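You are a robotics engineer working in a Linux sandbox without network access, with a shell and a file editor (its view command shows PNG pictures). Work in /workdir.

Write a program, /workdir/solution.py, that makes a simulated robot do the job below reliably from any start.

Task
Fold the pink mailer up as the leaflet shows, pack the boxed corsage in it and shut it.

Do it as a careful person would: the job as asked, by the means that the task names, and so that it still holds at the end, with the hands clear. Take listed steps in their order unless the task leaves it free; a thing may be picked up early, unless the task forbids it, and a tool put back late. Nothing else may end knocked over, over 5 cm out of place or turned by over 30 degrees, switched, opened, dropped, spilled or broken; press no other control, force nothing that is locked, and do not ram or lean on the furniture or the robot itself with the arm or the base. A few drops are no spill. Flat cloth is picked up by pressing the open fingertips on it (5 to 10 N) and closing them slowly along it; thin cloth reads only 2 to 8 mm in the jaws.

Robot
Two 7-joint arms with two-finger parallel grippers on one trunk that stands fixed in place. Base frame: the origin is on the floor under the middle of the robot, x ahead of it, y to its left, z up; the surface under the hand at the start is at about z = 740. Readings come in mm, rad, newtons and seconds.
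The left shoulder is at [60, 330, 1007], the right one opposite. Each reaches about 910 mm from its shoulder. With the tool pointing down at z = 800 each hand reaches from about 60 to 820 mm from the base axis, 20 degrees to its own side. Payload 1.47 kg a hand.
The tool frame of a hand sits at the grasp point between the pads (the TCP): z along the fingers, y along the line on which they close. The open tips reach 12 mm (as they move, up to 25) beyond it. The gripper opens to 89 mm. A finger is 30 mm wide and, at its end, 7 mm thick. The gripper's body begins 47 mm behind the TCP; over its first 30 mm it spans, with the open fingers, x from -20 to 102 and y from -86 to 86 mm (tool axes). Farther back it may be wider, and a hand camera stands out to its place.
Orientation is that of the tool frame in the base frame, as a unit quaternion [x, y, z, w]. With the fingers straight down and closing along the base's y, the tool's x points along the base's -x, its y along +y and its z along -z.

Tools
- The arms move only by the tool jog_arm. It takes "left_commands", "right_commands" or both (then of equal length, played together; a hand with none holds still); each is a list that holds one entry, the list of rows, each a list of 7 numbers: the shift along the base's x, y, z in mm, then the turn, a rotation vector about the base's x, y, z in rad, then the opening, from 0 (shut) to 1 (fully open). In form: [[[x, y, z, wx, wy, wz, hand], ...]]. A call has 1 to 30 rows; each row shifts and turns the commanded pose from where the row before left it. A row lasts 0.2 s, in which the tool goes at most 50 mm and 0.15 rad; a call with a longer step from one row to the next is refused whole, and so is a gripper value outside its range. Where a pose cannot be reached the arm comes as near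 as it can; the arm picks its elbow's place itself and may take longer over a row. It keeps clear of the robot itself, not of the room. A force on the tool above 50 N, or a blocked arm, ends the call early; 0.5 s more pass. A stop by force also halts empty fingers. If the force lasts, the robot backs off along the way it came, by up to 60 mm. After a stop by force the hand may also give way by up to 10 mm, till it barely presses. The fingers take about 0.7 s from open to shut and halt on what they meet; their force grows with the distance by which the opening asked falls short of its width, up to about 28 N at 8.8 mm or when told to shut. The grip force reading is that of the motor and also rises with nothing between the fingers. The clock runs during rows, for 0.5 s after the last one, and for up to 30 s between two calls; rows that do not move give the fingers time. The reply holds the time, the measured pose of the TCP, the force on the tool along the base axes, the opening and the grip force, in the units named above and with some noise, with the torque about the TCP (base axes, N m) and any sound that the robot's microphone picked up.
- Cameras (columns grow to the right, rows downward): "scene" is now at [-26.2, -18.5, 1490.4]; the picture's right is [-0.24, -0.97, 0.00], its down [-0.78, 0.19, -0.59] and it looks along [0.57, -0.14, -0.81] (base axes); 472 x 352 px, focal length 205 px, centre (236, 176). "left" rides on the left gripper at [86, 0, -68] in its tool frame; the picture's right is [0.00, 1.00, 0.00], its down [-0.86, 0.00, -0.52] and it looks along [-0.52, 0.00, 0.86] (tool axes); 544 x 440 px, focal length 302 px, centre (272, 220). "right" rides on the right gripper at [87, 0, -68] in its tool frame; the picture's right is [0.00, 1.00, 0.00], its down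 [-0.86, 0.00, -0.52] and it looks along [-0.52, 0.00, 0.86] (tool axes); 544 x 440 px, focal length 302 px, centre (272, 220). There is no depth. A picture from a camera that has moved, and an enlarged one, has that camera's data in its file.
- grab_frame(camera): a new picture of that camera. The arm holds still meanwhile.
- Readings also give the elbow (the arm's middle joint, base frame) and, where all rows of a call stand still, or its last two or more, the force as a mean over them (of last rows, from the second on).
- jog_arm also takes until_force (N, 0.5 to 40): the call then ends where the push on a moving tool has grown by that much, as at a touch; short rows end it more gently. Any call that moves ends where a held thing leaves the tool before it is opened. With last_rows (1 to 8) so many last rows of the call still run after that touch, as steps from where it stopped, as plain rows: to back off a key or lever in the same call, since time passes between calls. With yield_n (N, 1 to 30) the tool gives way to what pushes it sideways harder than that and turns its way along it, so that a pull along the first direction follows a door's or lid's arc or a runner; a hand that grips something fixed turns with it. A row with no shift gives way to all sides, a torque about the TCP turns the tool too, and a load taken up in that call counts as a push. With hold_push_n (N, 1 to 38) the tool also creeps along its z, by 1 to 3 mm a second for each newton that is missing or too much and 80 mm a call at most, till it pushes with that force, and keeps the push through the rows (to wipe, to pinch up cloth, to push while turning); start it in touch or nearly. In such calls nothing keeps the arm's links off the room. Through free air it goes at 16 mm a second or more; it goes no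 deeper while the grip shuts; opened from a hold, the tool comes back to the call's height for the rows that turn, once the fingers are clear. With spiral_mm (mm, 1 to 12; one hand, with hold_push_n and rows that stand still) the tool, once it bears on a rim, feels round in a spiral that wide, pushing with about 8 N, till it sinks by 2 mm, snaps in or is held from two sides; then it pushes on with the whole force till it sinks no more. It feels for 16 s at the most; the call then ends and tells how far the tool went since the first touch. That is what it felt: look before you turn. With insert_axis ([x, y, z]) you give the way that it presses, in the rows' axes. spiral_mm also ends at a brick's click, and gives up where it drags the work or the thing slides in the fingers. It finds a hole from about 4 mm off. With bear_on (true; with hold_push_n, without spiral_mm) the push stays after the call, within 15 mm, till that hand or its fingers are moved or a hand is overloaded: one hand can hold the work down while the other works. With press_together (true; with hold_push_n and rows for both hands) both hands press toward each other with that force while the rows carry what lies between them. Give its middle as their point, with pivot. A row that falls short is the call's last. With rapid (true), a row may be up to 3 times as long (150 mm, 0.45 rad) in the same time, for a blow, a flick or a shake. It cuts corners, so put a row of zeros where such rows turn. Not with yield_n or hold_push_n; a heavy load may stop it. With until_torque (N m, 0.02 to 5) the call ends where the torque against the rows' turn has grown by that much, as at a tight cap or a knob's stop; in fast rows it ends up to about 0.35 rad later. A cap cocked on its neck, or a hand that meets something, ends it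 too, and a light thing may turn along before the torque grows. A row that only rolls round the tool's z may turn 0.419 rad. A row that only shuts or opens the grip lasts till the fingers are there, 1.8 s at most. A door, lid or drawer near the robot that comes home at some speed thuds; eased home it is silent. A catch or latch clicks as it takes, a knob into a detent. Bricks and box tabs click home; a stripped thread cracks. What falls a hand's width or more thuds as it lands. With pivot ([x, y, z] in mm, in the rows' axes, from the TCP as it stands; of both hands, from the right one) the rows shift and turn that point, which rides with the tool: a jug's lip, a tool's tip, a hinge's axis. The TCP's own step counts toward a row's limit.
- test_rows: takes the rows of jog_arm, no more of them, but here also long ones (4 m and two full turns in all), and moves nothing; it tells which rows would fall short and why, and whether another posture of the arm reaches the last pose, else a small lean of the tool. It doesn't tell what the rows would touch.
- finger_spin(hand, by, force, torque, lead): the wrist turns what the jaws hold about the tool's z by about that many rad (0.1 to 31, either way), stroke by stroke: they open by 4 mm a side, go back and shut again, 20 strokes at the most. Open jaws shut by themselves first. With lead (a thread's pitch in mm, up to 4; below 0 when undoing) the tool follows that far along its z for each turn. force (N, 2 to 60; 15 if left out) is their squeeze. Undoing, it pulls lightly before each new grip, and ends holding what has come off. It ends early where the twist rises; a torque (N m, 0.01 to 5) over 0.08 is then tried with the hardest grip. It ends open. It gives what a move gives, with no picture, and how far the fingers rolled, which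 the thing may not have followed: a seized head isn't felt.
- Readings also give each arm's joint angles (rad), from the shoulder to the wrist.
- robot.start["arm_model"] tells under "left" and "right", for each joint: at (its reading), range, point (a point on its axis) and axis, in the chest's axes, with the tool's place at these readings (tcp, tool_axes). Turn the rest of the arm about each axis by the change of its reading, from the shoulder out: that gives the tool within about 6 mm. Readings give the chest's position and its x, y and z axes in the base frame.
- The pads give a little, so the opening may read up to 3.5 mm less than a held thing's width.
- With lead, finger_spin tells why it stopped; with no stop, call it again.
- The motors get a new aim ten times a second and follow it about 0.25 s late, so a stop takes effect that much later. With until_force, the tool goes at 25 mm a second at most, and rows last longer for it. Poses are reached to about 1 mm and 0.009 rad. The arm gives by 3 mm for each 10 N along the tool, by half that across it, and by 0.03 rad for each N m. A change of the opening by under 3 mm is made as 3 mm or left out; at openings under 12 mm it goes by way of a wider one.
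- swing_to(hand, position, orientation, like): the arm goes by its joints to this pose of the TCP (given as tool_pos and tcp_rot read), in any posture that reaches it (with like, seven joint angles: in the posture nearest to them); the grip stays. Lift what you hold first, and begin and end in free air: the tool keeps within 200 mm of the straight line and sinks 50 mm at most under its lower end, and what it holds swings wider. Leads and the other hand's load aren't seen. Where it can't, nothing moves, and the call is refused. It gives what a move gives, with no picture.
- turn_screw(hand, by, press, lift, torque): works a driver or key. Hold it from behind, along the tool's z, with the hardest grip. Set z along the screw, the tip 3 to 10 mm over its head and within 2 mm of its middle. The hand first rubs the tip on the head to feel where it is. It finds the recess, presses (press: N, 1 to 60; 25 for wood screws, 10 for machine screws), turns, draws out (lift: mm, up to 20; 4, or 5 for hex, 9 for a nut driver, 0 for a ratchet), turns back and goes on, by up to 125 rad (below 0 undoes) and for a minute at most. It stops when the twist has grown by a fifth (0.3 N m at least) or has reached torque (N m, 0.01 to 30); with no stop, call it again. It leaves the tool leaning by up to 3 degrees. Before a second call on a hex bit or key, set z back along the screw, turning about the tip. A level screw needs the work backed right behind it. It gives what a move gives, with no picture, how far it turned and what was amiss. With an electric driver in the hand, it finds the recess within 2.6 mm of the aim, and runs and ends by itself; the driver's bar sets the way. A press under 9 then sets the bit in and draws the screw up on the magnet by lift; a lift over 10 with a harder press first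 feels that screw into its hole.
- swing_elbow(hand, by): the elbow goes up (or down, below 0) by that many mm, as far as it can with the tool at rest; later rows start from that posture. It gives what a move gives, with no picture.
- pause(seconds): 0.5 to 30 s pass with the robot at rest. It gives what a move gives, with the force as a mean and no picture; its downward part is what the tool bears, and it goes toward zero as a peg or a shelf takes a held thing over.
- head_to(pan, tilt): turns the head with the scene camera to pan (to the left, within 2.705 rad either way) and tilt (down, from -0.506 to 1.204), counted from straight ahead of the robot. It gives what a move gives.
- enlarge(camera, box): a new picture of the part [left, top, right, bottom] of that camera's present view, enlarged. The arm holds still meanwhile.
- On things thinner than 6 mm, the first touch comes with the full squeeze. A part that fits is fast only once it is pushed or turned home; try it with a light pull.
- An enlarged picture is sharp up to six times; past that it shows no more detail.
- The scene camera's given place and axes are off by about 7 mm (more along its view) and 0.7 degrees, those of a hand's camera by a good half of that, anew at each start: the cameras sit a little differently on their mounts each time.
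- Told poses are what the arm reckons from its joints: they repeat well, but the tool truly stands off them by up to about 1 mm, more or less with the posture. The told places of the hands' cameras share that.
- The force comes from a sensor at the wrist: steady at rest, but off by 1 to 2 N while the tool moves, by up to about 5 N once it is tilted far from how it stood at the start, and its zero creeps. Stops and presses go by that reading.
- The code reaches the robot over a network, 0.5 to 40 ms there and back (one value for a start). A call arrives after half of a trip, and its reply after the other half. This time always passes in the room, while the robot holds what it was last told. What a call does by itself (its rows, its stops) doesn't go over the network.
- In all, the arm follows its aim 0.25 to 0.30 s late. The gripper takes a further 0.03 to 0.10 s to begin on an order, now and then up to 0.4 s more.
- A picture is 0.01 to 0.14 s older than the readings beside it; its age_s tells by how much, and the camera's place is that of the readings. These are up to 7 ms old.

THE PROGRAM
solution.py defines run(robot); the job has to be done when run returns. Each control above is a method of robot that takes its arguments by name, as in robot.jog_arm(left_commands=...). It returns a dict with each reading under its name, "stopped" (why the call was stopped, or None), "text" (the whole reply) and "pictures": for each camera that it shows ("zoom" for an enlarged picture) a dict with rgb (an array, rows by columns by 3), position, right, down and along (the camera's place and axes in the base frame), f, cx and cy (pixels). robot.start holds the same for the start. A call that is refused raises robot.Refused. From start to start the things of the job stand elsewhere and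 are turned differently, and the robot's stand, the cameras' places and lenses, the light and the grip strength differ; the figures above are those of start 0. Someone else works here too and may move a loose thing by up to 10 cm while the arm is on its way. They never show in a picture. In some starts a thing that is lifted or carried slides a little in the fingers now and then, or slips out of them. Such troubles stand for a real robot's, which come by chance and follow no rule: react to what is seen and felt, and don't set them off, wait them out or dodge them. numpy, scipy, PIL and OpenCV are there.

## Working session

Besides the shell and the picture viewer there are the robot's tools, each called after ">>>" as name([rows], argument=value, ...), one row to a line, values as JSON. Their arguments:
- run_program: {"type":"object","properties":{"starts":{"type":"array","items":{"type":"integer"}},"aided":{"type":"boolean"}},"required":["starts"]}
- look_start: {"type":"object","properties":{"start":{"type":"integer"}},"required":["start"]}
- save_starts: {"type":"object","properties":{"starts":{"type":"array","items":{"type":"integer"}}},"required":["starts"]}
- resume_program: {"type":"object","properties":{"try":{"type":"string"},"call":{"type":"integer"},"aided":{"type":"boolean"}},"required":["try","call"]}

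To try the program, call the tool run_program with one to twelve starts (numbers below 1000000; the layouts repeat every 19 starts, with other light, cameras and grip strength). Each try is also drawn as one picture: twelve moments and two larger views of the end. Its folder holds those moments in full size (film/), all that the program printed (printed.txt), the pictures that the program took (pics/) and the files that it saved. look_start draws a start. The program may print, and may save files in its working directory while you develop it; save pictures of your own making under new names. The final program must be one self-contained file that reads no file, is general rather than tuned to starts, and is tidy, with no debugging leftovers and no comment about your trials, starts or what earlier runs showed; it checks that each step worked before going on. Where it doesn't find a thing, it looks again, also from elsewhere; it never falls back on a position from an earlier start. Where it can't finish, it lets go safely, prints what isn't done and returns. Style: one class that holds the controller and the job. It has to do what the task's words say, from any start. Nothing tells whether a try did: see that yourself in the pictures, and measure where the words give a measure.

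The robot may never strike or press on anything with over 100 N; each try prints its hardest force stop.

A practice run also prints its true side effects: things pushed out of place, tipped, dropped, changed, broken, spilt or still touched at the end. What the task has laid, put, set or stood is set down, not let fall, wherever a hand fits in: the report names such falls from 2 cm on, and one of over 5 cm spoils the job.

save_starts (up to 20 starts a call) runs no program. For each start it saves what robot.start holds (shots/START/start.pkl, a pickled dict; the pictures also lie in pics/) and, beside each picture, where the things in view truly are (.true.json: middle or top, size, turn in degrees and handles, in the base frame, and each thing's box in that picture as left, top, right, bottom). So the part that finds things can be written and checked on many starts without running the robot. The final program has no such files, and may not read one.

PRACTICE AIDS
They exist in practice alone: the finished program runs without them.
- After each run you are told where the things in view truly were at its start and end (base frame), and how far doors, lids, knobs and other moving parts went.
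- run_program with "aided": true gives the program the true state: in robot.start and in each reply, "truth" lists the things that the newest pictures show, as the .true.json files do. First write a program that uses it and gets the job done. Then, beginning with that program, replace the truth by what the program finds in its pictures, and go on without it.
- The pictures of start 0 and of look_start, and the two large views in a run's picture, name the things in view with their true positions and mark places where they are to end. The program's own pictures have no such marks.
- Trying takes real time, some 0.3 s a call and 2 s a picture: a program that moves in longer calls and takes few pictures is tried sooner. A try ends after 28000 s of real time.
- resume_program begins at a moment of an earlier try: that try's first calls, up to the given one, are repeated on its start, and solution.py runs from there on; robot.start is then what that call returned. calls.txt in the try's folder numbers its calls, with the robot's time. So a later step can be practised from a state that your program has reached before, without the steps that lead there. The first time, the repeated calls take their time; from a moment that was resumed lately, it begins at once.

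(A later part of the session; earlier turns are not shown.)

View /workdir/pics/z.png

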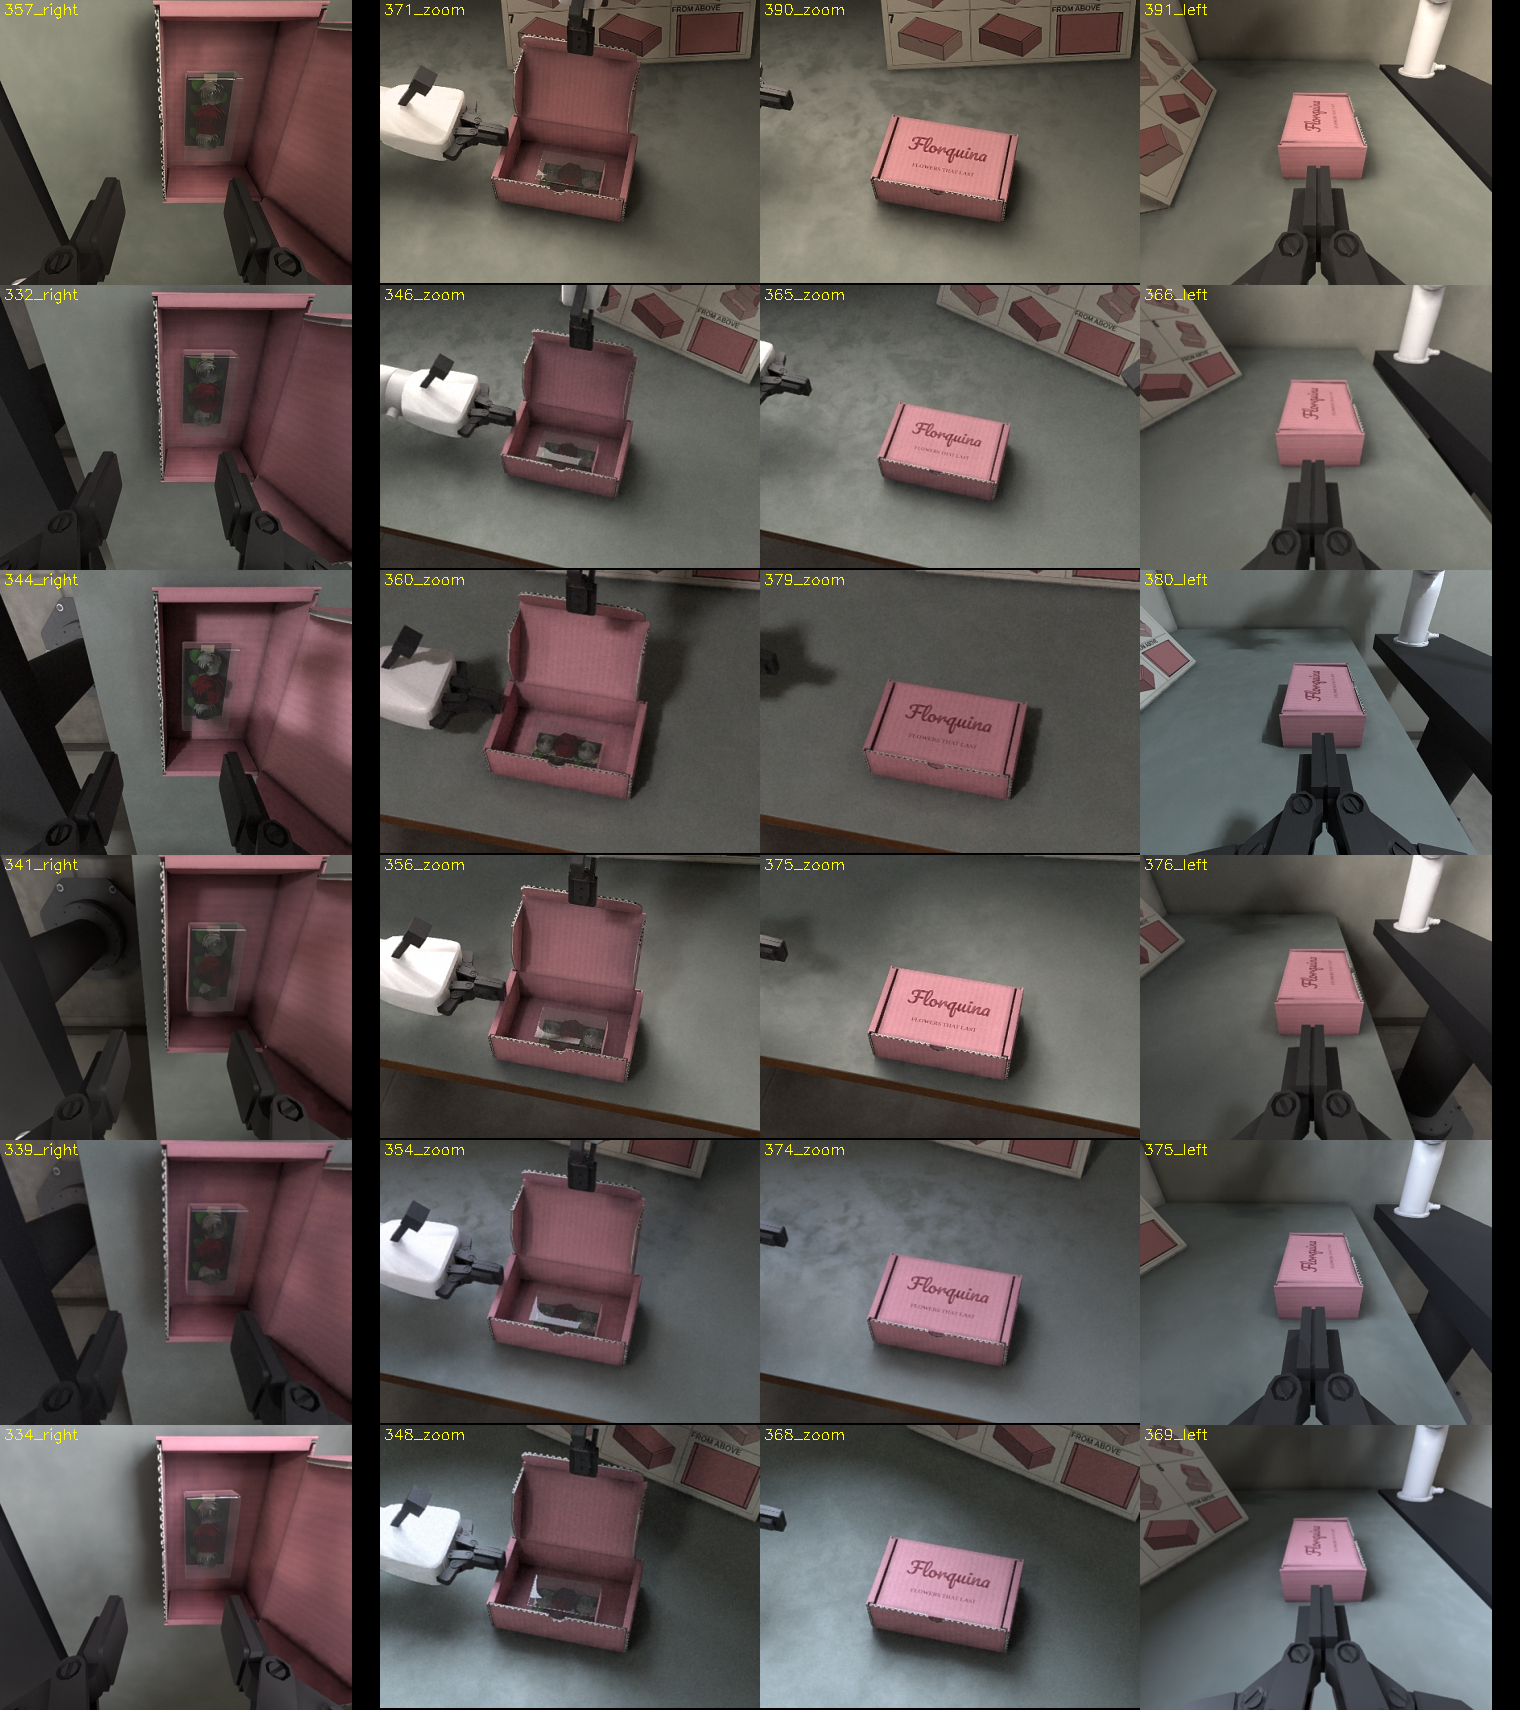

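>>> run_program(starts=[760,765,767,768,773,775,776], aided=false)

```text
start 760: the program ran to its end; ended at 560 s after 342 calls; force stops 2, the hardest at 50 N; side effects: none; picture: runs/101_start760/film.png
truly, at the start (base frame, mm): pink mailer middle [456.0, -21.0, 741.0], turned -121.0 degrees; boxed corsage middle [683.0, -283.0, 757.0], turned 44.0 degrees; pink mailer inside top [460.0, -23.0, 743.0], turned -121.0 degrees; pink mailer left front ear middle [442.0, 121.0, 741.0], turned to -0.0 degrees (shut 90.0, open 0.0); pink mailer right inner wall middle [361.0, -183.0, 741.0], turned to 0.0 degrees (shut 90.0, open 0.0); pink mailer right wall top middle [377.0, -155.0, 741.0], turned to 0.0 degrees (shut 90.0, open 0.0); pink mailer right back ear middle [471.0, -163.0, 741.0], turned to 0.0 degrees (shut 90.0, open 0.0); pink mailer right outer wall middle [394.0, -127.0, 741.0], turned to -0.0 degrees (shut 90.0, open 0.0); pink mailer front wall middle [382.0, 23.0, 741.0], turned to 0.0 degrees (shut 90.0, open 0.0); pink mailer right lid wing middle [551.0, -197.0, 741.0], turned to 0.0 degrees (shut 90.0, open 0.0); pink mailer left outer wall middle [519.0, 85.0, 741.0], turned to -0.0 degrees (shut 90.0, open 0.0); pink mailer right front ear middle [325.0, -77.0, 741.0], turned to -0.0 degrees (shut 90.0, open 0.0); pink mailer left wall top middle [536.0, 113.0, 741.0], turned to 0.0 degrees (shut 90.0, open 0.0); pink mailer left inner wall middle [552.0, 141.0, 741.0], turned to 0.0 degrees (shut 90.0, open 0.0); pink mailer back wall middle [531.0, -65.0, 741.0], turned to -0.0 degrees (shut 90.0, open 0.0); pink mailer lid middle [603.0, -108.0, 741.0], turned to -0.0 degrees (shut 90.0, open 0.0)
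truly, at the end (base frame, mm): pink mailer middle [422.0, 136.0, 741.0], turned -91.0 degrees; pink mailer left wall top middle [423.0, 226.0, 801.0], turned to 88.1 degrees (shut 90.0, open 0.0); pink mailer left outer wall middle [423.0, 229.0, 771.0], turned to 89.5 degrees (shut 90.0, open 0.0); pink mailer left inner wall middle [423.0, 222.0, 772.0], turned to 91.3 degrees (shut 90.0, open 0.0); pink mailer left lid wing middle [423.0, 218.0, 777.0], turned to 88.8 degrees (shut 90.0, open 0.0); pink mailer lid middle [422.0, 136.0, 798.0], turned to 91.2 degrees (shut 90.0, open 0.0); pink mailer back wall middle [478.0, 135.0, 771.0], turned to 91.1 degrees (shut 90.0, open 0.0); pink mailer tuck flap middle [368.0, 136.0, 770.0], turned to 88.3 degrees (shut 90.0, open 0.0); pink mailer front wall middle [365.0, 136.0, 771.0], turned to 89.3 degrees (shut 90.0, open 0.0); pink mailer right wall top middle [421.0, 46.0, 801.0], turned to 86.8 degrees (shut 90.0, open 0.0); pink mailer right outer wall middle [421.0, 42.0, 771.0], turned to 89.5 degrees (shut 90.0, open 0.0); pink mailer right inner wall middle [421.0, 49.0, 772.0], turned to 92.5 degrees (shut 90.0, open 0.0); pink mailer right lid wing middle [421.0, 54.0, 777.0], turned to 91.2 degrees (shut 90.0, open 0.0); pink mailer right front ear middle [389.0, 46.0, 770.0], turned to 89.5 degrees (shut 90.0, open 0.0)
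truly, parts that move: pink mailer left front ear turns from 90 (shut) to 0 (open) degrees: -0 at the start, -9.6 to 156.6 on the way, 89.5 at the end; pink mailer right inner wall turns from 90 (shut) to 0 (open) degrees: 0 at the start, 0 to 129.4 on the way, 92.5 at the end; pink mailer right wall top turns from 90 (shut) to 0 (open) degrees: 0 at the start, 0 to 94.8 on the way, 86.8 at the end; pink mailer right back ear turns from 90 (shut) to 0 (open) degrees: 0 at the start, -1 to 156 on the way, 89.5 at the end; pink mailer right outer wall turns from 90 (shut) to 0 (open) degrees: -0 at the start, -0.1 to 90.6 on the way, 89.5 at the end; pink mailer front wall turns from 90 (shut) to 0 (open) degrees: 0 at the start, 0 to 139.5 on the way, 89.3 at the end; pink mailer right lid wing turns from 90 (shut) to 0 (open) degrees: 0 at the start, -3.6 to 155 on the way, 91.2 at the end; pink mailer left outer wall turns from 90 (shut) to 0 (open) degrees: -0 at the start, -1.2 to 90.5 on the way, 89.5 at the end

start 765: the program ran to its end; ended at 542 s after 321 calls; force stops 0; side effects: none; picture: runs/101_start765/film.png
truly, at the start (base frame, mm): pink mailer middle [426.0, 211.0, 741.0], turned -71.0 degrees; boxed corsage middle [498.0, -137.0, 757.0], turned -13.0 degrees; pink mailer inside top [430.0, 213.0, 743.0], turned -71.0 degrees; pink mailer right inner wall middle [488.0, 34.0, 741.0], turned to 0.0 degrees (shut 90.0, open 0.0); pink mailer right wall top middle [478.0, 64.0, 741.0], turned to 0.0 degrees (shut 90.0, open 0.0); pink mailer right front ear middle [384.0, 75.0, 741.0], turned to -0.0 degrees (shut 90.0, open 0.0); pink mailer right outer wall middle [467.0, 95.0, 741.0], turned to -0.0 degrees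 (shut 90.0, open 0.0); pink mailer left lid wing middle [554.0, 366.0, 741.0], turned to 0.0 degrees (shut 90.0, open 0.0); pink mailer left back ear middle [469.0, 348.0, 741.0], turned to 0.0 degrees (shut 90.0, open 0.0); pink mailer left wall top middle [375.0, 358.0, 741.0], turned to 0.0 degrees (shut 90.0, open 0.0); pink mailer left inner wall middle [365.0, 389.0, 741.0], turned to 0.0 degrees (shut 90.0, open 0.0); pink mailer left outer wall middle [386.0, 327.0, 741.0], turned to -0.0 degrees (shut 90.0, open 0.0); pink mailer right back ear middle [544.0, 131.0, 741.0], turned to 0.0 degrees (shut 90.0, open 0.0); pink mailer lid middle [587.0, 267.0, 741.0], turned to -0.0 degrees (shut 90.0, open 0.0); pink mailer back wall middle [508.0, 240.0, 741.0], turned to -0.0 degrees (shut 90.0, open 0.0); pink mailer tuck flap middle [664.0, 294.0, 741.0], turned to -0.0 degrees (shut 90.0, open 0.0)
truly, at the end (base frame, mm): pink mailer left wall top middle [417.0, 229.0, 801.0], turned to 88.3 degrees (shut 90.0, open 0.0); pink mailer left outer wall middle [417.0, 232.0, 771.0], turned to 89.5 degrees (shut 90.0, open 0.0); pink mailer left inner wall middle [417.0, 225.0, 772.0], turned to 91.0 degrees (shut 90.0, open 0.0); pink mailer left lid wing middle [417.0, 221.0, 777.0], turned to 89.1 degrees (shut 90.0, open 0.0); pink mailer lid middle [417.0, 139.0, 798.0], turned to 91.3 degrees (shut 90.0, open 0.0); pink mailer back wall middle [473.0, 139.0, 771.0], turned to 91.1 degrees (shut 90.0, open 0.0); pink mailer tuck flap middle [363.0, 139.0, 770.0], turned to 88.2 degrees (shut 90.0, open 0.0); pink mailer front wall middle [360.0, 139.0, 771.0], turned to 89.3 degrees (shut 90.0, open 0.0); pink mailer right wall top middle [417.0, 49.0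, 801.0], turned to 85.8 degrees (shut 90.0, open 0.0); pink mailer right outer wall middle [417.0, 45.0, 771.0], turned to 89.5 degrees (shut 90.0, open 0.0); pink mailer right lid wing middle [417.0, 57.0, 777.0], turned to 89.6 degrees (shut 90.0, open 0.0); pink mailer right inner wall middle [417.0, 52.0, 772.0], turned to 93.5 degrees (shut 90.0, open 0.0); pink mailer right front ear middle [385.0, 49.0, 770.0], turned to 89.5 degrees (shut 90.0, open 0.0)
truly, parts that move: pink mailer right inner wall turns from 90 (shut) to 0 (open) degrees: 0 at the start, 0 to 132.6 on the way, 93.5 at the end; pink mailer right wall top turns from 90 (shut) to 0 (open) degrees: 0 at the start, 0 to 94.8 on the way, 85.8 at the end; pink mailer right front ear turns from 90 (shut) to 0 (open) degrees: -0 at the start, -10.7 to 158.6 on the way, 89.5 at the end; pink mailer right outer wall turns from 90 (shut) to 0 (open) degrees: -0 at the start, -0.1 to 90.5 on the way, 89.5 at the end; pink mailer left lid wing turns from 90 (shut) to 0 (open) degrees: 0 at the start, -0.6 to 154.6 on the way, 89.1 at the end; pink mailer left back ear turns from 90 (shut) to 0 (open) degrees: 0 at the start, -3.3 to 157.8 on the way, 89.5 at the end; pink mailer left wall top turns from 90 (shut) to 0 (open) degrees: 0 at the start, -0.2 to 94.8 on the way, 88.3 at the end; pink mailer left inner wall turns from 90 (shut) to 0 (open) degrees: 0 at the start, 0 to 132.9 on the way, 91 at the end

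start 767: the program ran to its end; ended at 527 s after 321 calls; force stops 0; side effects: none; picture: runs/101_start767/film.png
truly, at the start (base frame, mm): pink mailer middle [315.0, 138.0, 741.0], turned -87.0 degrees; boxed corsage middle [470.0, -75.0, 757.0], turned -123.0 degrees; pink mailer inside top [319.0, 138.0, 743.0], turned -87.0 degrees; pink mailer right inner wall middle [323.0, -50.0, 741.0], turned to 0.0 degrees (shut 90.0, open 0.0); pink mailer right back ear middle [404.0, 27.0, 741.0], turned to 0.0 degrees (shut 90.0, open 0.0); pink mailer right wall top middle [322.0, -17.0, 741.0], turned to 0.0 degrees (shut 90.0, open 0.0); pink mailer right lid wing middle [490.0, 43.0, 741.0], turned to 0.0 degrees (shut 90.0, open 0.0); pink mailer right outer wall middle [320.0, 15.0, 741.0], turned to -0.0 degrees (shut 90.0, open 0.0); pink mailer left back ear middle [394.0, 257.0, 741.0], turned to 0.0 degrees (shut 90.0, open 0.0); pink mailer left outer wall middle [309.0, 261.0, 741.0], turned to -0.0 degrees (shut 90.0, open 0.0); pink mailer left wall top middle [307.0, 294.0, 741.0], turned to 0.0 degrees (shut 90.0, open 0.0); pink mailer left inner wall middle [306.0, 326.0, 741.0], turned to 0.0 degrees (shut 90.0, open 0.0); pink mailer left lid wing middle [481.0, 250.0, 741.0], turned to 0.0 degrees (shut 90.0, open 0.0); pink mailer back wall middle [401.0, 142.0, 741.0], turned to -0.0 degrees (shut 90.0, open 0.0); pink mailer left front ear middle [225.0, 249.0, 741.0], turned to -0.0 degrees (shut 90.0, open 0.0); pink mailer lid middle [485.0, 146.0, 741.0], turned to -0.0 degrees (shut 90.0, open 0.0)
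truly, at the end (base frame, mm): pink mailer middle [421.0, 135.0, 741.0], turned -90.0 degrees; pink mailer left wall top middle [422.0, 225.0, 801.0], turned to 88.7 degrees (shut 90.0, open 0.0); pink mailer left outer wall middle [422.0, 229.0, 771.0], turned to 89.5 degrees (shut 90.0, open 0.0); pink mailer left inner wall middle [421.0, 222.0, 772.0], turned to 90.6 degrees (shut 90.0, open 0.0); pink mailer left lid wing middle [422.0, 217.0, 777.0], turned to 91.4 degrees (shut 90.0, open 0.0); pink mailer lid middle [421.0, 135.0, 798.0], turned to 91.3 degrees (shut 90.0, open 0.0); pink mailer back wall middle [477.0, 135.0, 771.0], turned to 91.1 degrees (shut 90.0, open 0.0); pink mailer tuck flap middle [367.0, 136.0, 770.0], turned to 88.2 degrees (shut 90.0, open 0.0); pink mailer front wall middle [364.0, 136.0, 771.0], turned to 89.3 degrees (shut 90.0, open 0.0); pink mailer right wall top middle [420.0, 45.0, 801.0], turned to 86.8 degrees (shut 90.0, open 0.0); pink mailer right outer wall middle [420.0, 42.0, 771.0], turned to 89.5 degrees (shut 90.0, open 0.0); pink mailer right lid wing middle [421.0, 53.0, 777.0], turned to 90.0 degrees (shut 90.0, open 0.0); pink mailer right inner wall middle [420.0, 49.0, 772.0], turned to 92.5 degrees (shut 90.0, open 0.0); pink mailer right front ear middle [388.0, 45.0, 770.0], turned to 89.5 degrees (shut 90.0, open 0.0); mailer leaflet middle [738.0, 122.0, 873.0], turned -104.0 degrees
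truly, parts that move: pink mailer right inner wall turns from 90 (shut) to 0 (open) degrees: 0 at the start, 0 to 134.7 on the way, 92.5 at the end; pink mailer right back ear turns from 90 (shut) to 0 (open) degrees: 0 at the start, -1.1 to 157.4 on the way, 89.5 at the end; pink mailer right wall top turns from 90 (shut) to 0 (open) degrees: 0 at the start, 0 to 94.8 on the way, 86.8 at the end; pink mailer right lid wing turns from 90 (shut) to 0 (open) degrees: 0 at the start, 0 to 153.7 on the way, 90 at the end; pink mailer right outer wall turns from 90 (shut) to 0 (open) degrees: -0 at the start, -0.1 to 90.5 on the way, 89.5 at the end; pink mailer left back ear turns from 90 (shut) to 0 (open) degrees: 0 at the start, -3.5 to 160 on the way, 89.5 at the end; pink mailer left outer wall turns from 90 (shut) to 0 (open) degrees: -0 at the start, -0.6 to 90.5 on the way, 89.5 at the end; pink mailer left wall top turns from 90 (shut) to 0 (open) degrees: 0 at the start, -0.2 to 94.9 on the way, 88.7 at the end

start 768: the program ran to its end; ended at 549 s after 334 calls; force stops 1, the hardest at 50 N; side effects: none; picture: runs/101_start768/film.png
truly, at the start (base frame, mm): pink mailer middle [320.0, 156.0, 741.0], turned -115.0 degrees; boxed corsage middle [490.0, -100.0, 757.0], turned -52.0 degrees; pink mailer inside top [324.0, 155.0, 743.0], turned -115.0 degrees; pink mailer right lid wing middle [432.0, -9.0, 741.0], turned to 0.0 degrees (shut 90.0, open 0.0); pink mailer right back ear middle [349.0, 17.0, 741.0], turned to 0.0 degrees (shut 90.0, open 0.0); pink mailer tuck flap middle [548.0, 51.0, 741.0], turned to -0.0 degrees (shut 90.0, open 0.0); pink mailer lid middle [475.0, 85.0, 741.0], turned to -0.0 degrees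 (shut 90.0, open 0.0); pink mailer back wall middle [398.0, 120.0, 741.0], turned to -0.0 degrees (shut 90.0, open 0.0); pink mailer right outer wall middle [269.0, 45.0, 741.0], turned to -0.0 degrees (shut 90.0, open 0.0); pink mailer right wall top middle [255.0, 15.0, 741.0], turned to 0.0 degrees (shut 90.0, open 0.0); pink mailer right inner wall middle [241.0, -14.0, 741.0], turned to 0.0 degrees (shut 90.0, open 0.0); pink mailer left lid wing middle [519.0, 179.0, 741.0], turned to 0.0 degrees (shut 90.0, open 0.0); pink mailer left inner wall middle [399.0, 327.0, 741.0], turned to 0.0 degrees (shut 90.0, open 0.0); pink mailer left wall top middle [385.0, 298.0, 741.0], turned to 0.0 degrees (shut 90.0, open 0.0); pink mailer left outer wall middle [372.0, 268.0, 741.0], turned to -0.0 degrees (shut 90.0, open 0.0); pink mailer left back ear middle [445.0, 225.0, 741.0], turned to 0.0 degrees (shut 90.0, open 0.0)
truly, at the end (base frame, mm): pink mailer left wall top middle [423.0, 227.0, 801.0], turned to 88.3 degrees (shut 90.0, open 0.0); pink mailer left outer wall middle [423.0, 230.0, 771.0], turned to 89.5 degrees (shut 90.0, open 0.0); pink mailer left inner wall middle [423.0, 223.0, 772.0], turned to 91.0 degrees (shut 90.0, open 0.0); pink mailer left lid wing middle [423.0, 219.0, 777.0], turned to 90.6 degrees (shut 90.0, open 0.0); pink mailer lid middle [422.0, 137.0, 798.0], turned to 91.3 degrees (shut 90.0, open 0.0); pink mailer back wall middle [478.0, 136.0, 771.0], turned to 91.1 degrees (shut 90.0, open 0.0); pink mailer tuck flap middle [368.0, 137.0, 770.0], turned to 88.3 degrees (shut 90.0, open 0.0); pink mailer front wall middle [365.0, 137.0, 771.0], turned to 89.3 degrees (shut 90.0, open 0.0); pink mailer right wall top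 middle [421.0, 47.0, 801.0], turned to 86.4 degrees (shut 90.0, open 0.0); pink mailer right outer wall middle [421.0, 43.0, 771.0], turned to 89.5 degrees (shut 90.0, open 0.0); pink mailer right lid wing middle [422.0, 55.0, 777.0], turned to 89.6 degrees (shut 90.0, open 0.0); pink mailer right inner wall middle [421.0, 50.0, 772.0], turned to 92.9 degrees (shut 90.0, open 0.0); mailer leaflet middle [774.0, 102.0, 873.0], turned -102.0 degrees
truly, parts that move: pink mailer right lid wing turns from 90 (shut) to 0 (open) degrees: 0 at the start, 0 to 156.5 on the way, 89.6 at the end; pink mailer right back ear turns from 90 (shut) to 0 (open) degrees: 0 at the start, -1.1 to 156.9 on the way, 89.5 at the end; pink mailer tuck flap turns from 90 (shut) to 0 (open) degrees: -0 at the start, -0 to 108.2 on the way, 88.3 at the end; pink mailer lid turns from 90 (shut) to 0 (open) degrees: -0 at the start, -51.3 to 91.3 on the way, 91.3 at the end; pink mailer back wall turns from 90 (shut) to 0 (open) degrees: -0 at the start, -0 to 137 on the way, 91.1 at the end; pink mailer right outer wall turns from 90 (shut) to 0 (open) degrees: -0 at the start, -0.1 to 90.5 on the way, 89.5 at the end; pink mailer right wall top turns from 90 (shut) to 0 (open) degrees: 0 at the start, 0 to 94.9 on the way, 86.4 at the end; pink mailer right inner wall turns from 90 (shut) to 0 (open) degrees: 0 at the start, 0 to 133.9 on the way, 92.9 at the end

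start 773: the program ran to its end; ended at 535 s after 323 calls; force stops 0; side effects: none; picture: runs/101_start773/film.png
truly, at the start (base frame, mm): pink mailer middle [405.0, 44.0, 741.0], turned -76.0 degrees; boxed corsage middle [503.0, -268.0, 757.0], turned -170.0 degrees; pink mailer inside top [409.0, 45.0, 743.0], turned -76.0 degrees; pink mailer left back ear middle [460.0, 175.0, 741.0], turned to 0.0 degrees (shut 90.0, open 0.0); pink mailer left outer wall middle [376.0, 163.0, 741.0], turned to -0.0 degrees (shut 90.0, open 0.0); pink mailer left wall top middle [368.0, 195.0, 741.0], turned to 0.0 degrees (shut 90.0, open 0.0); pink mailer left inner wall middle [360.0, 226.0, 741.0], turned to 0.0 degrees (shut 90.0, open 0.0); pink mailer left lid wing middle [547.0, 185.0, 741.0], turned to 0.0 degrees (shut 90.0, open 0.0); pink mailer back wall middle [489.0, 64.0, 741.0], turned to -0.0 degrees (shut 90.0, open 0.0); pink mailer left front ear middle [296.0, 135.0, 741.0], turned to -0.0 degrees (shut 90.0, open 0.0); pink mailer right inner wall middle [450.0, -139.0, 741.0], turned to 0.0 degrees (shut 90.0, open 0.0); pink mailer lid middle [571.0, 84.0, 741.0], turned to -0.0 degrees (shut 90.0, open 0.0); pink mailer right wall top middle [442.0, -108.0, 741.0], turned to 0.0 degrees (shut 90.0, open 0.0); pink mailer front wall middle [322.0, 23.0, 741.0], turned to 0.0 degrees (shut 90.0, open 0.0); pink mailer right outer wall middle [434.0, -76.0, 741.0], turned to -0.0 degrees (shut 90.0, open 0.0); pink mailer right front ear middle [350.0, -88.0, 741.0], turned to -0.0 degrees (shut 90.0, open 0.0)
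truly, at the end (base frame, mm): pink mailer left wall top middle [420.0, 233.0, 800.0], turned to 90.6 degrees (shut 90.0, open 0.0); pink mailer left outer wall middle [420.0, 236.0, 771.0], turned to 89.5 degrees (shut 90.0, open 0.0); pink mailer left inner wall middle [420.0, 229.0, 771.0], turned to 88.7 degrees (shut 90.0, open 0.0); pink mailer left lid wing middle [420.0, 224.0, 777.0], turned to 92.6 degrees (shut 90.0, open 0.0); pink mailer lid middle [421.0, 143.0, 798.0], turned to 91.3 degrees (shut 90.0, open 0.0); pink mailer back wall middle [476.0, 143.0, 771.0], turned to 91.1 degrees (shut 90.0, open 0.0); pink mailer tuck flap middle [366.0, 142.0, 770.0], turned to 88.3 degrees (shut 90.0, open 0.0); pink mailer front wall middle [363.0, 142.0, 771.0], turned to 89.3 degrees (shut 90.0, open 0.0); pink mailer right wall top middle [421.0, 52.0, 801.0], turned to 87.4 degrees (shut 90.0, open 0.0); pink mailer right outer wall middle [421.0, 49.0, 771.0], turned to 89.5 degrees (shut 90.0, open 0.0); pink mailer right lid wing middle [421.0, 61.0, 777.0], turned to 89.9 degrees (shut 90.0, open 0.0); pink mailer right inner wall middle [421.0, 56.0, 772.0], turned to 91.9 degrees (shut 90.0, open 0.0); pink mailer right front ear middle [389.0, 52.0, 770.0], turned to 89.5 degrees (shut 90.0, open 0.0)
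truly, parts that move: pink mailer left back ear turns from 90 (shut) to 0 (open) degrees: 0 at the start, -3.3 to 158.1 on the way, 89.5 at the end; pink mailer left outer wall turns from 90 (shut) to 0 (open) degrees: -0 at the start, -1.6 to 90.5 on the way, 89.5 at the end; pink mailer left wall top turns from 90 (shut) to 0 (open) degrees: 0 at the start, -0.1 to 94.9 on the way, 90.6 at the end; pink mailer left inner wall turns from 90 (shut) to 0 (open) degrees: 0 at the start, 0 to 133.7 on the way, 88.7 at the end; pink mailer left lid wing turns from 90 (shut) to 0 (open) degrees: 0 at the start, -1.1 to 157.8 on the way, 92.6 at the end; pink mailer back wall turns from 90 (shut) to 0 (open) degrees: -0 at the start, -0 to 136.9 on the way, 91.1 at the end; pink mailer left front ear turns from 90 (shut) to 0 (open) degrees: -0 at the start, -8.1 to 159.4 on the way, 89.5 at the end; pink mailer right inner wall turns from 90 (shut) to 0 (open) degrees: 0 at the start, 0 to 133.6 on the way, 91.9 at the end

start 775: the program ran to its end; ended at 547 s after 321 calls; force stops 0; side effects: none; picture: runs/101_start775/film.png
truly, at the start (base frame, mm): pink mailer middle [362.0, 100.0, 741.0], turned -53.0 degrees; boxed corsage middle [578.0, -127.0, 757.0], turned -17.0 degrees; pink mailer inside top [365.0, 102.0, 743.0], turned -53.0 degrees; pink mailer left back ear middle [360.0, 243.0, 741.0], turned to 0.0 degrees (shut 90.0, open 0.0); pink mailer back wall middle [430.0, 152.0, 741.0], turned to -0.0 degrees (shut 90.0, open 0.0); pink mailer left lid wing middle [435.0, 286.0, 741.0], turned to 0.0 degrees (shut 90.0, open 0.0); pink mailer lid middle [497.0, 203.0, 741.0], turned to -0.0 degrees (shut 90.0, open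 0.0); pink mailer right inner wall middle [476.0, -50.0, 741.0], turned to 0.0 degrees (shut 90.0, open 0.0); pink mailer right wall top middle [456.0, -24.0, 741.0], turned to 0.0 degrees (shut 90.0, open 0.0); pink mailer left outer wall middle [287.0, 198.0, 741.0], turned to -0.0 degrees (shut 90.0, open 0.0); pink mailer right front ear middle [364.0, -43.0, 741.0], turned to -0.0 degrees (shut 90.0, open 0.0); pink mailer left wall top middle [267.0, 224.0, 741.0], turned to 0.0 degrees (shut 90.0, open 0.0); pink mailer right outer wall middle [436.0, 2.0, 741.0], turned to -0.0 degrees (shut 90.0, open 0.0); pink mailer tuck flap middle [562.0, 252.0, 741.0], turned to -0.0 degrees (shut 90.0, open 0.0); pink mailer left inner wall middle [248.0, 250.0, 741.0], turned to 0.0 degrees (shut 90.0, open 0.0); pink mailer right lid wing middle [561.0, 121.0, 741.0], turned to 0.0 degrees (shut 90.0, open 0.0)
truly, at the end (base frame, mm): pink mailer left wall top middle [421.0, 228.0, 801.0], turned to 89.6 degrees (shut 90.0, open 0.0); pink mailer left outer wall middle [421.0, 231.0, 771.0], turned to 89.5 degrees (shut 90.0, open 0.0); pink mailer left inner wall middle [421.0, 224.0, 772.0], turned to 89.7 degrees (shut 90.0, open 0.0); pink mailer left lid wing middle [421.0, 218.0, 777.0], turned to 92.7 degrees (shut 90.0, open 0.0); pink mailer lid middle [422.0, 138.0, 798.0], turned to 91.2 degrees (shut 90.0, open 0.0); pink mailer back wall middle [477.0, 138.0, 771.0], turned to 91.1 degrees (shut 90.0, open 0.0); pink mailer tuck flap middle [367.0, 137.0, 770.0], turned to 88.3 degrees (shut 90.0, open 0.0); pink mailer front wall middle [364.0, 137.0, 771.0], turned to 89.2 degrees (shut 90.0, open 0.0); pink mailer right wall top middle [422.0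, 47.0, 801.0], turned to 87.1 degrees (shut 90.0, open 0.0); pink mailer right outer wall middle [422.0, 44.0, 771.0], turned to 89.5 degrees (shut 90.0, open 0.0); pink mailer right lid wing middle [422.0, 55.0, 777.0], turned to 89.5 degrees (shut 90.0, open 0.0); pink mailer right inner wall middle [422.0, 51.0, 772.0], turned to 92.2 degrees (shut 90.0, open 0.0); pink mailer right front ear middle [390.0, 47.0, 770.0], turned to 89.5 degrees (shut 90.0, open 0.0)
truly, parts that move: pink mailer left back ear turns from 90 (shut) to 0 (open) degrees: 0 at the start, -3.4 to 158.8 on the way, 89.5 at the end; pink mailer back wall turns from 90 (shut) to 0 (open) degrees: -0 at the start, -0 to 136.9 on the way, 91.1 at the end; pink mailer left lid wing turns from 90 (shut) to 0 (open) degrees: 0 at the start, -0.7 to 158.3 on the way, 92.7 at the end; pink mailer lid turns from 90 (shut) to 0 (open) degrees: -0 at the start, -51.6 to 91.2 on the way, 91.2 at the end; pink mailer right inner wall turns from 90 (shut) to 0 (open) degrees: 0 at the start, 0 to 133.4 on the way, 92.2 at the end; pink mailer right wall top turns from 90 (shut) to 0 (open) degrees: 0 at the start, -0.1 to 94.8 on the way, 87.1 at the end; pink mailer left outer wall turns from 90 (shut) to 0 (open) degrees: -0 at the start, -0.1 to 90.5 on the way, 89.5 at the end; pink mailer right front ear turns from 90 (shut) to 0 (open) degrees: -0 at the start, -10.3 to 157.9 on the way, 89.5 at the end

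start 776: the program ran to its end; ended at 535 s after 326 calls; force stops 0; side effects: none; picture: runs/101_start776/film.png
truly, at the start (base frame, mm): pink mailer middle [471.0, 84.0, 741.0], turned -101.0 degrees; boxed corsage middle [611.0, -300.0, 757.0], turned -19.0 degrees; pink mailer inside top [475.0, 84.0, 743.0], turned -101.0 degrees; pink mailer left front ear middle [411.0, 214.0, 741.0], turned to -0.0 degrees (shut 90.0, open 0.0); pink mailer left outer wall middle [495.0, 205.0, 741.0], turned to -0.0 degrees (shut 90.0, open 0.0); pink mailer right lid wing middle [619.0, -51.0, 741.0], turned to 0.0 degrees (shut 90.0, open 0.0); pink mailer right back ear middle [532.0, -45.0, 741.0], turned to 0.0 degrees (shut 90.0, open 0.0); pink mailer right inner wall middle [434.0, -100.0, 741.0], turned to 0.0 degrees (shut 90.0, open 0.0); pink mailer left wall top middle [502.0, 237.0, 741.0], turned to 0.0 degrees (shut 90.0, open 0.0); pink mailer front wall middle [387.0, 101.0, 741.0], turned to 0.0 degrees (shut 90.0, open 0.0); pink mailer left inner wall middle [508.0, 269.0, 741.0], turned to 0.0 degrees (shut 90.0, open 0.0); pink mailer right wall top middle [441.0, -69.0, 741.0], turned to 0.0 degrees (shut 90.0, open 0.0); pink mailer right outer wall middle [447.0, -36.0, 741.0], turned to -0.0 degrees (shut 90.0, open 0.0); mailer leaflet middle [828.0, -73.0, 873.0], turned -98.0 degrees; pink mailer left back ear middle [577.0, 180.0, 741.0], turned to 0.0 degrees (shut 90.0, open 0.0); pink mailer back wall middle [556.0, 67.0, 741.0], turned to -0.0 degrees (shut 90.0, open 0.0)
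truly, at the end (base frame, mm): pink mailer middle [421.0, 145.0, 741.0], turned -89.0 degrees; pink mailer left wall top middle [419.0, 236.0, 801.0], turned to 90.2 degrees (shut 90.0, open 0.0); pink mailer left outer wall middle [419.0, 239.0, 771.0], turned to 89.5 degrees (shut 90.0, open 0.0); pink mailer left inner wall middle [419.0, 232.0, 771.0], turned to 89.1 degrees (shut 90.0, open 0.0); pink mailer left lid wing middle [420.0, 226.0, 777.0], turned to 93.1 degrees (shut 90.0, open 0.0); pink mailer lid middle [422.0, 145.0, 798.0], turned to 91.5 degrees (shut 90.0, open 0.0); pink mailer back wall middle [477.0, 147.0, 771.0], turned to 90.9 degrees (shut 90.0, open 0.0); pink mailer tuck flap middle [367.0, 144.0, 770.0], turned to 88.0 degrees (shut 90.0, open 0.0); pink mailer front wall middle [364.0, 144.0, 771.0], turned to 89.5 degrees (shut 90.0, open 0.0); pink mailer right wall top middle [423.0, 55.0, 801.0], turned to 87.5 degrees (shut 90.0, open 0.0); pink mailer right outer wall middle [423.0, 52.0, 771.0], turned to 89.5 degrees (shut 90.0, open 0.0); pink mailer right lid wing middle [423.0, 64.0, 777.0], turned to 90.9 degrees (shut 90.0, open 0.0); pink mailer right inner wall middle [423.0, 59.0, 772.0], turned to 91.8 degrees (shut 90.0, open 0.0); pink mailer right front ear middle [391.0, 55.0, 770.0], turned to 89.5 degrees (shut 90.0, open 0.0); mailer leaflet middle [828.0, -73.0, 873.0], turned -98.0 degrees
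truly, parts that move: pink mailer left front ear turns from 90 (shut) to 0 (open) degrees: -0 at the start, -11.2 to 158.5 on the way, 89.5 at the end; pink mailer left outer wall turns from 90 (shut) to 0 (open) degrees: -0 at the start, -2 to 90.5 on the way, 89.5 at the end; pink mailer right lid wing turns from 90 (shut) to 0 (open) degrees: 0 at the start, -2.5 to 155.5 on the way, 90.9 at the end; pink mailer right back ear turns from 90 (shut) to 0 (open) degrees: 0 at the start, -1.1 to 156.6 on the way, 89.5 at the end; pink mailer right inner wall turns from 90 (shut) to 0 (open) degrees: 0 at the start, 0 to 128.9 on the way, 91.8 at the end; pink mailer left wall top turns from 90 (shut) to 0 (open) degrees: 0 at the start, 0 to 94.9 on the way, 90.2 at the end; pink mailer front wall turns from 90 (shut) to 0 (open) degrees: 0 at the start, 0 to 140.2 on the way, 89.5 at the end; pink mailer left inner wall turns from 90 (shut) to 0 (open) degrees: 0 at the start, 0 to 134.3 on the way, 89.1 at the end
```

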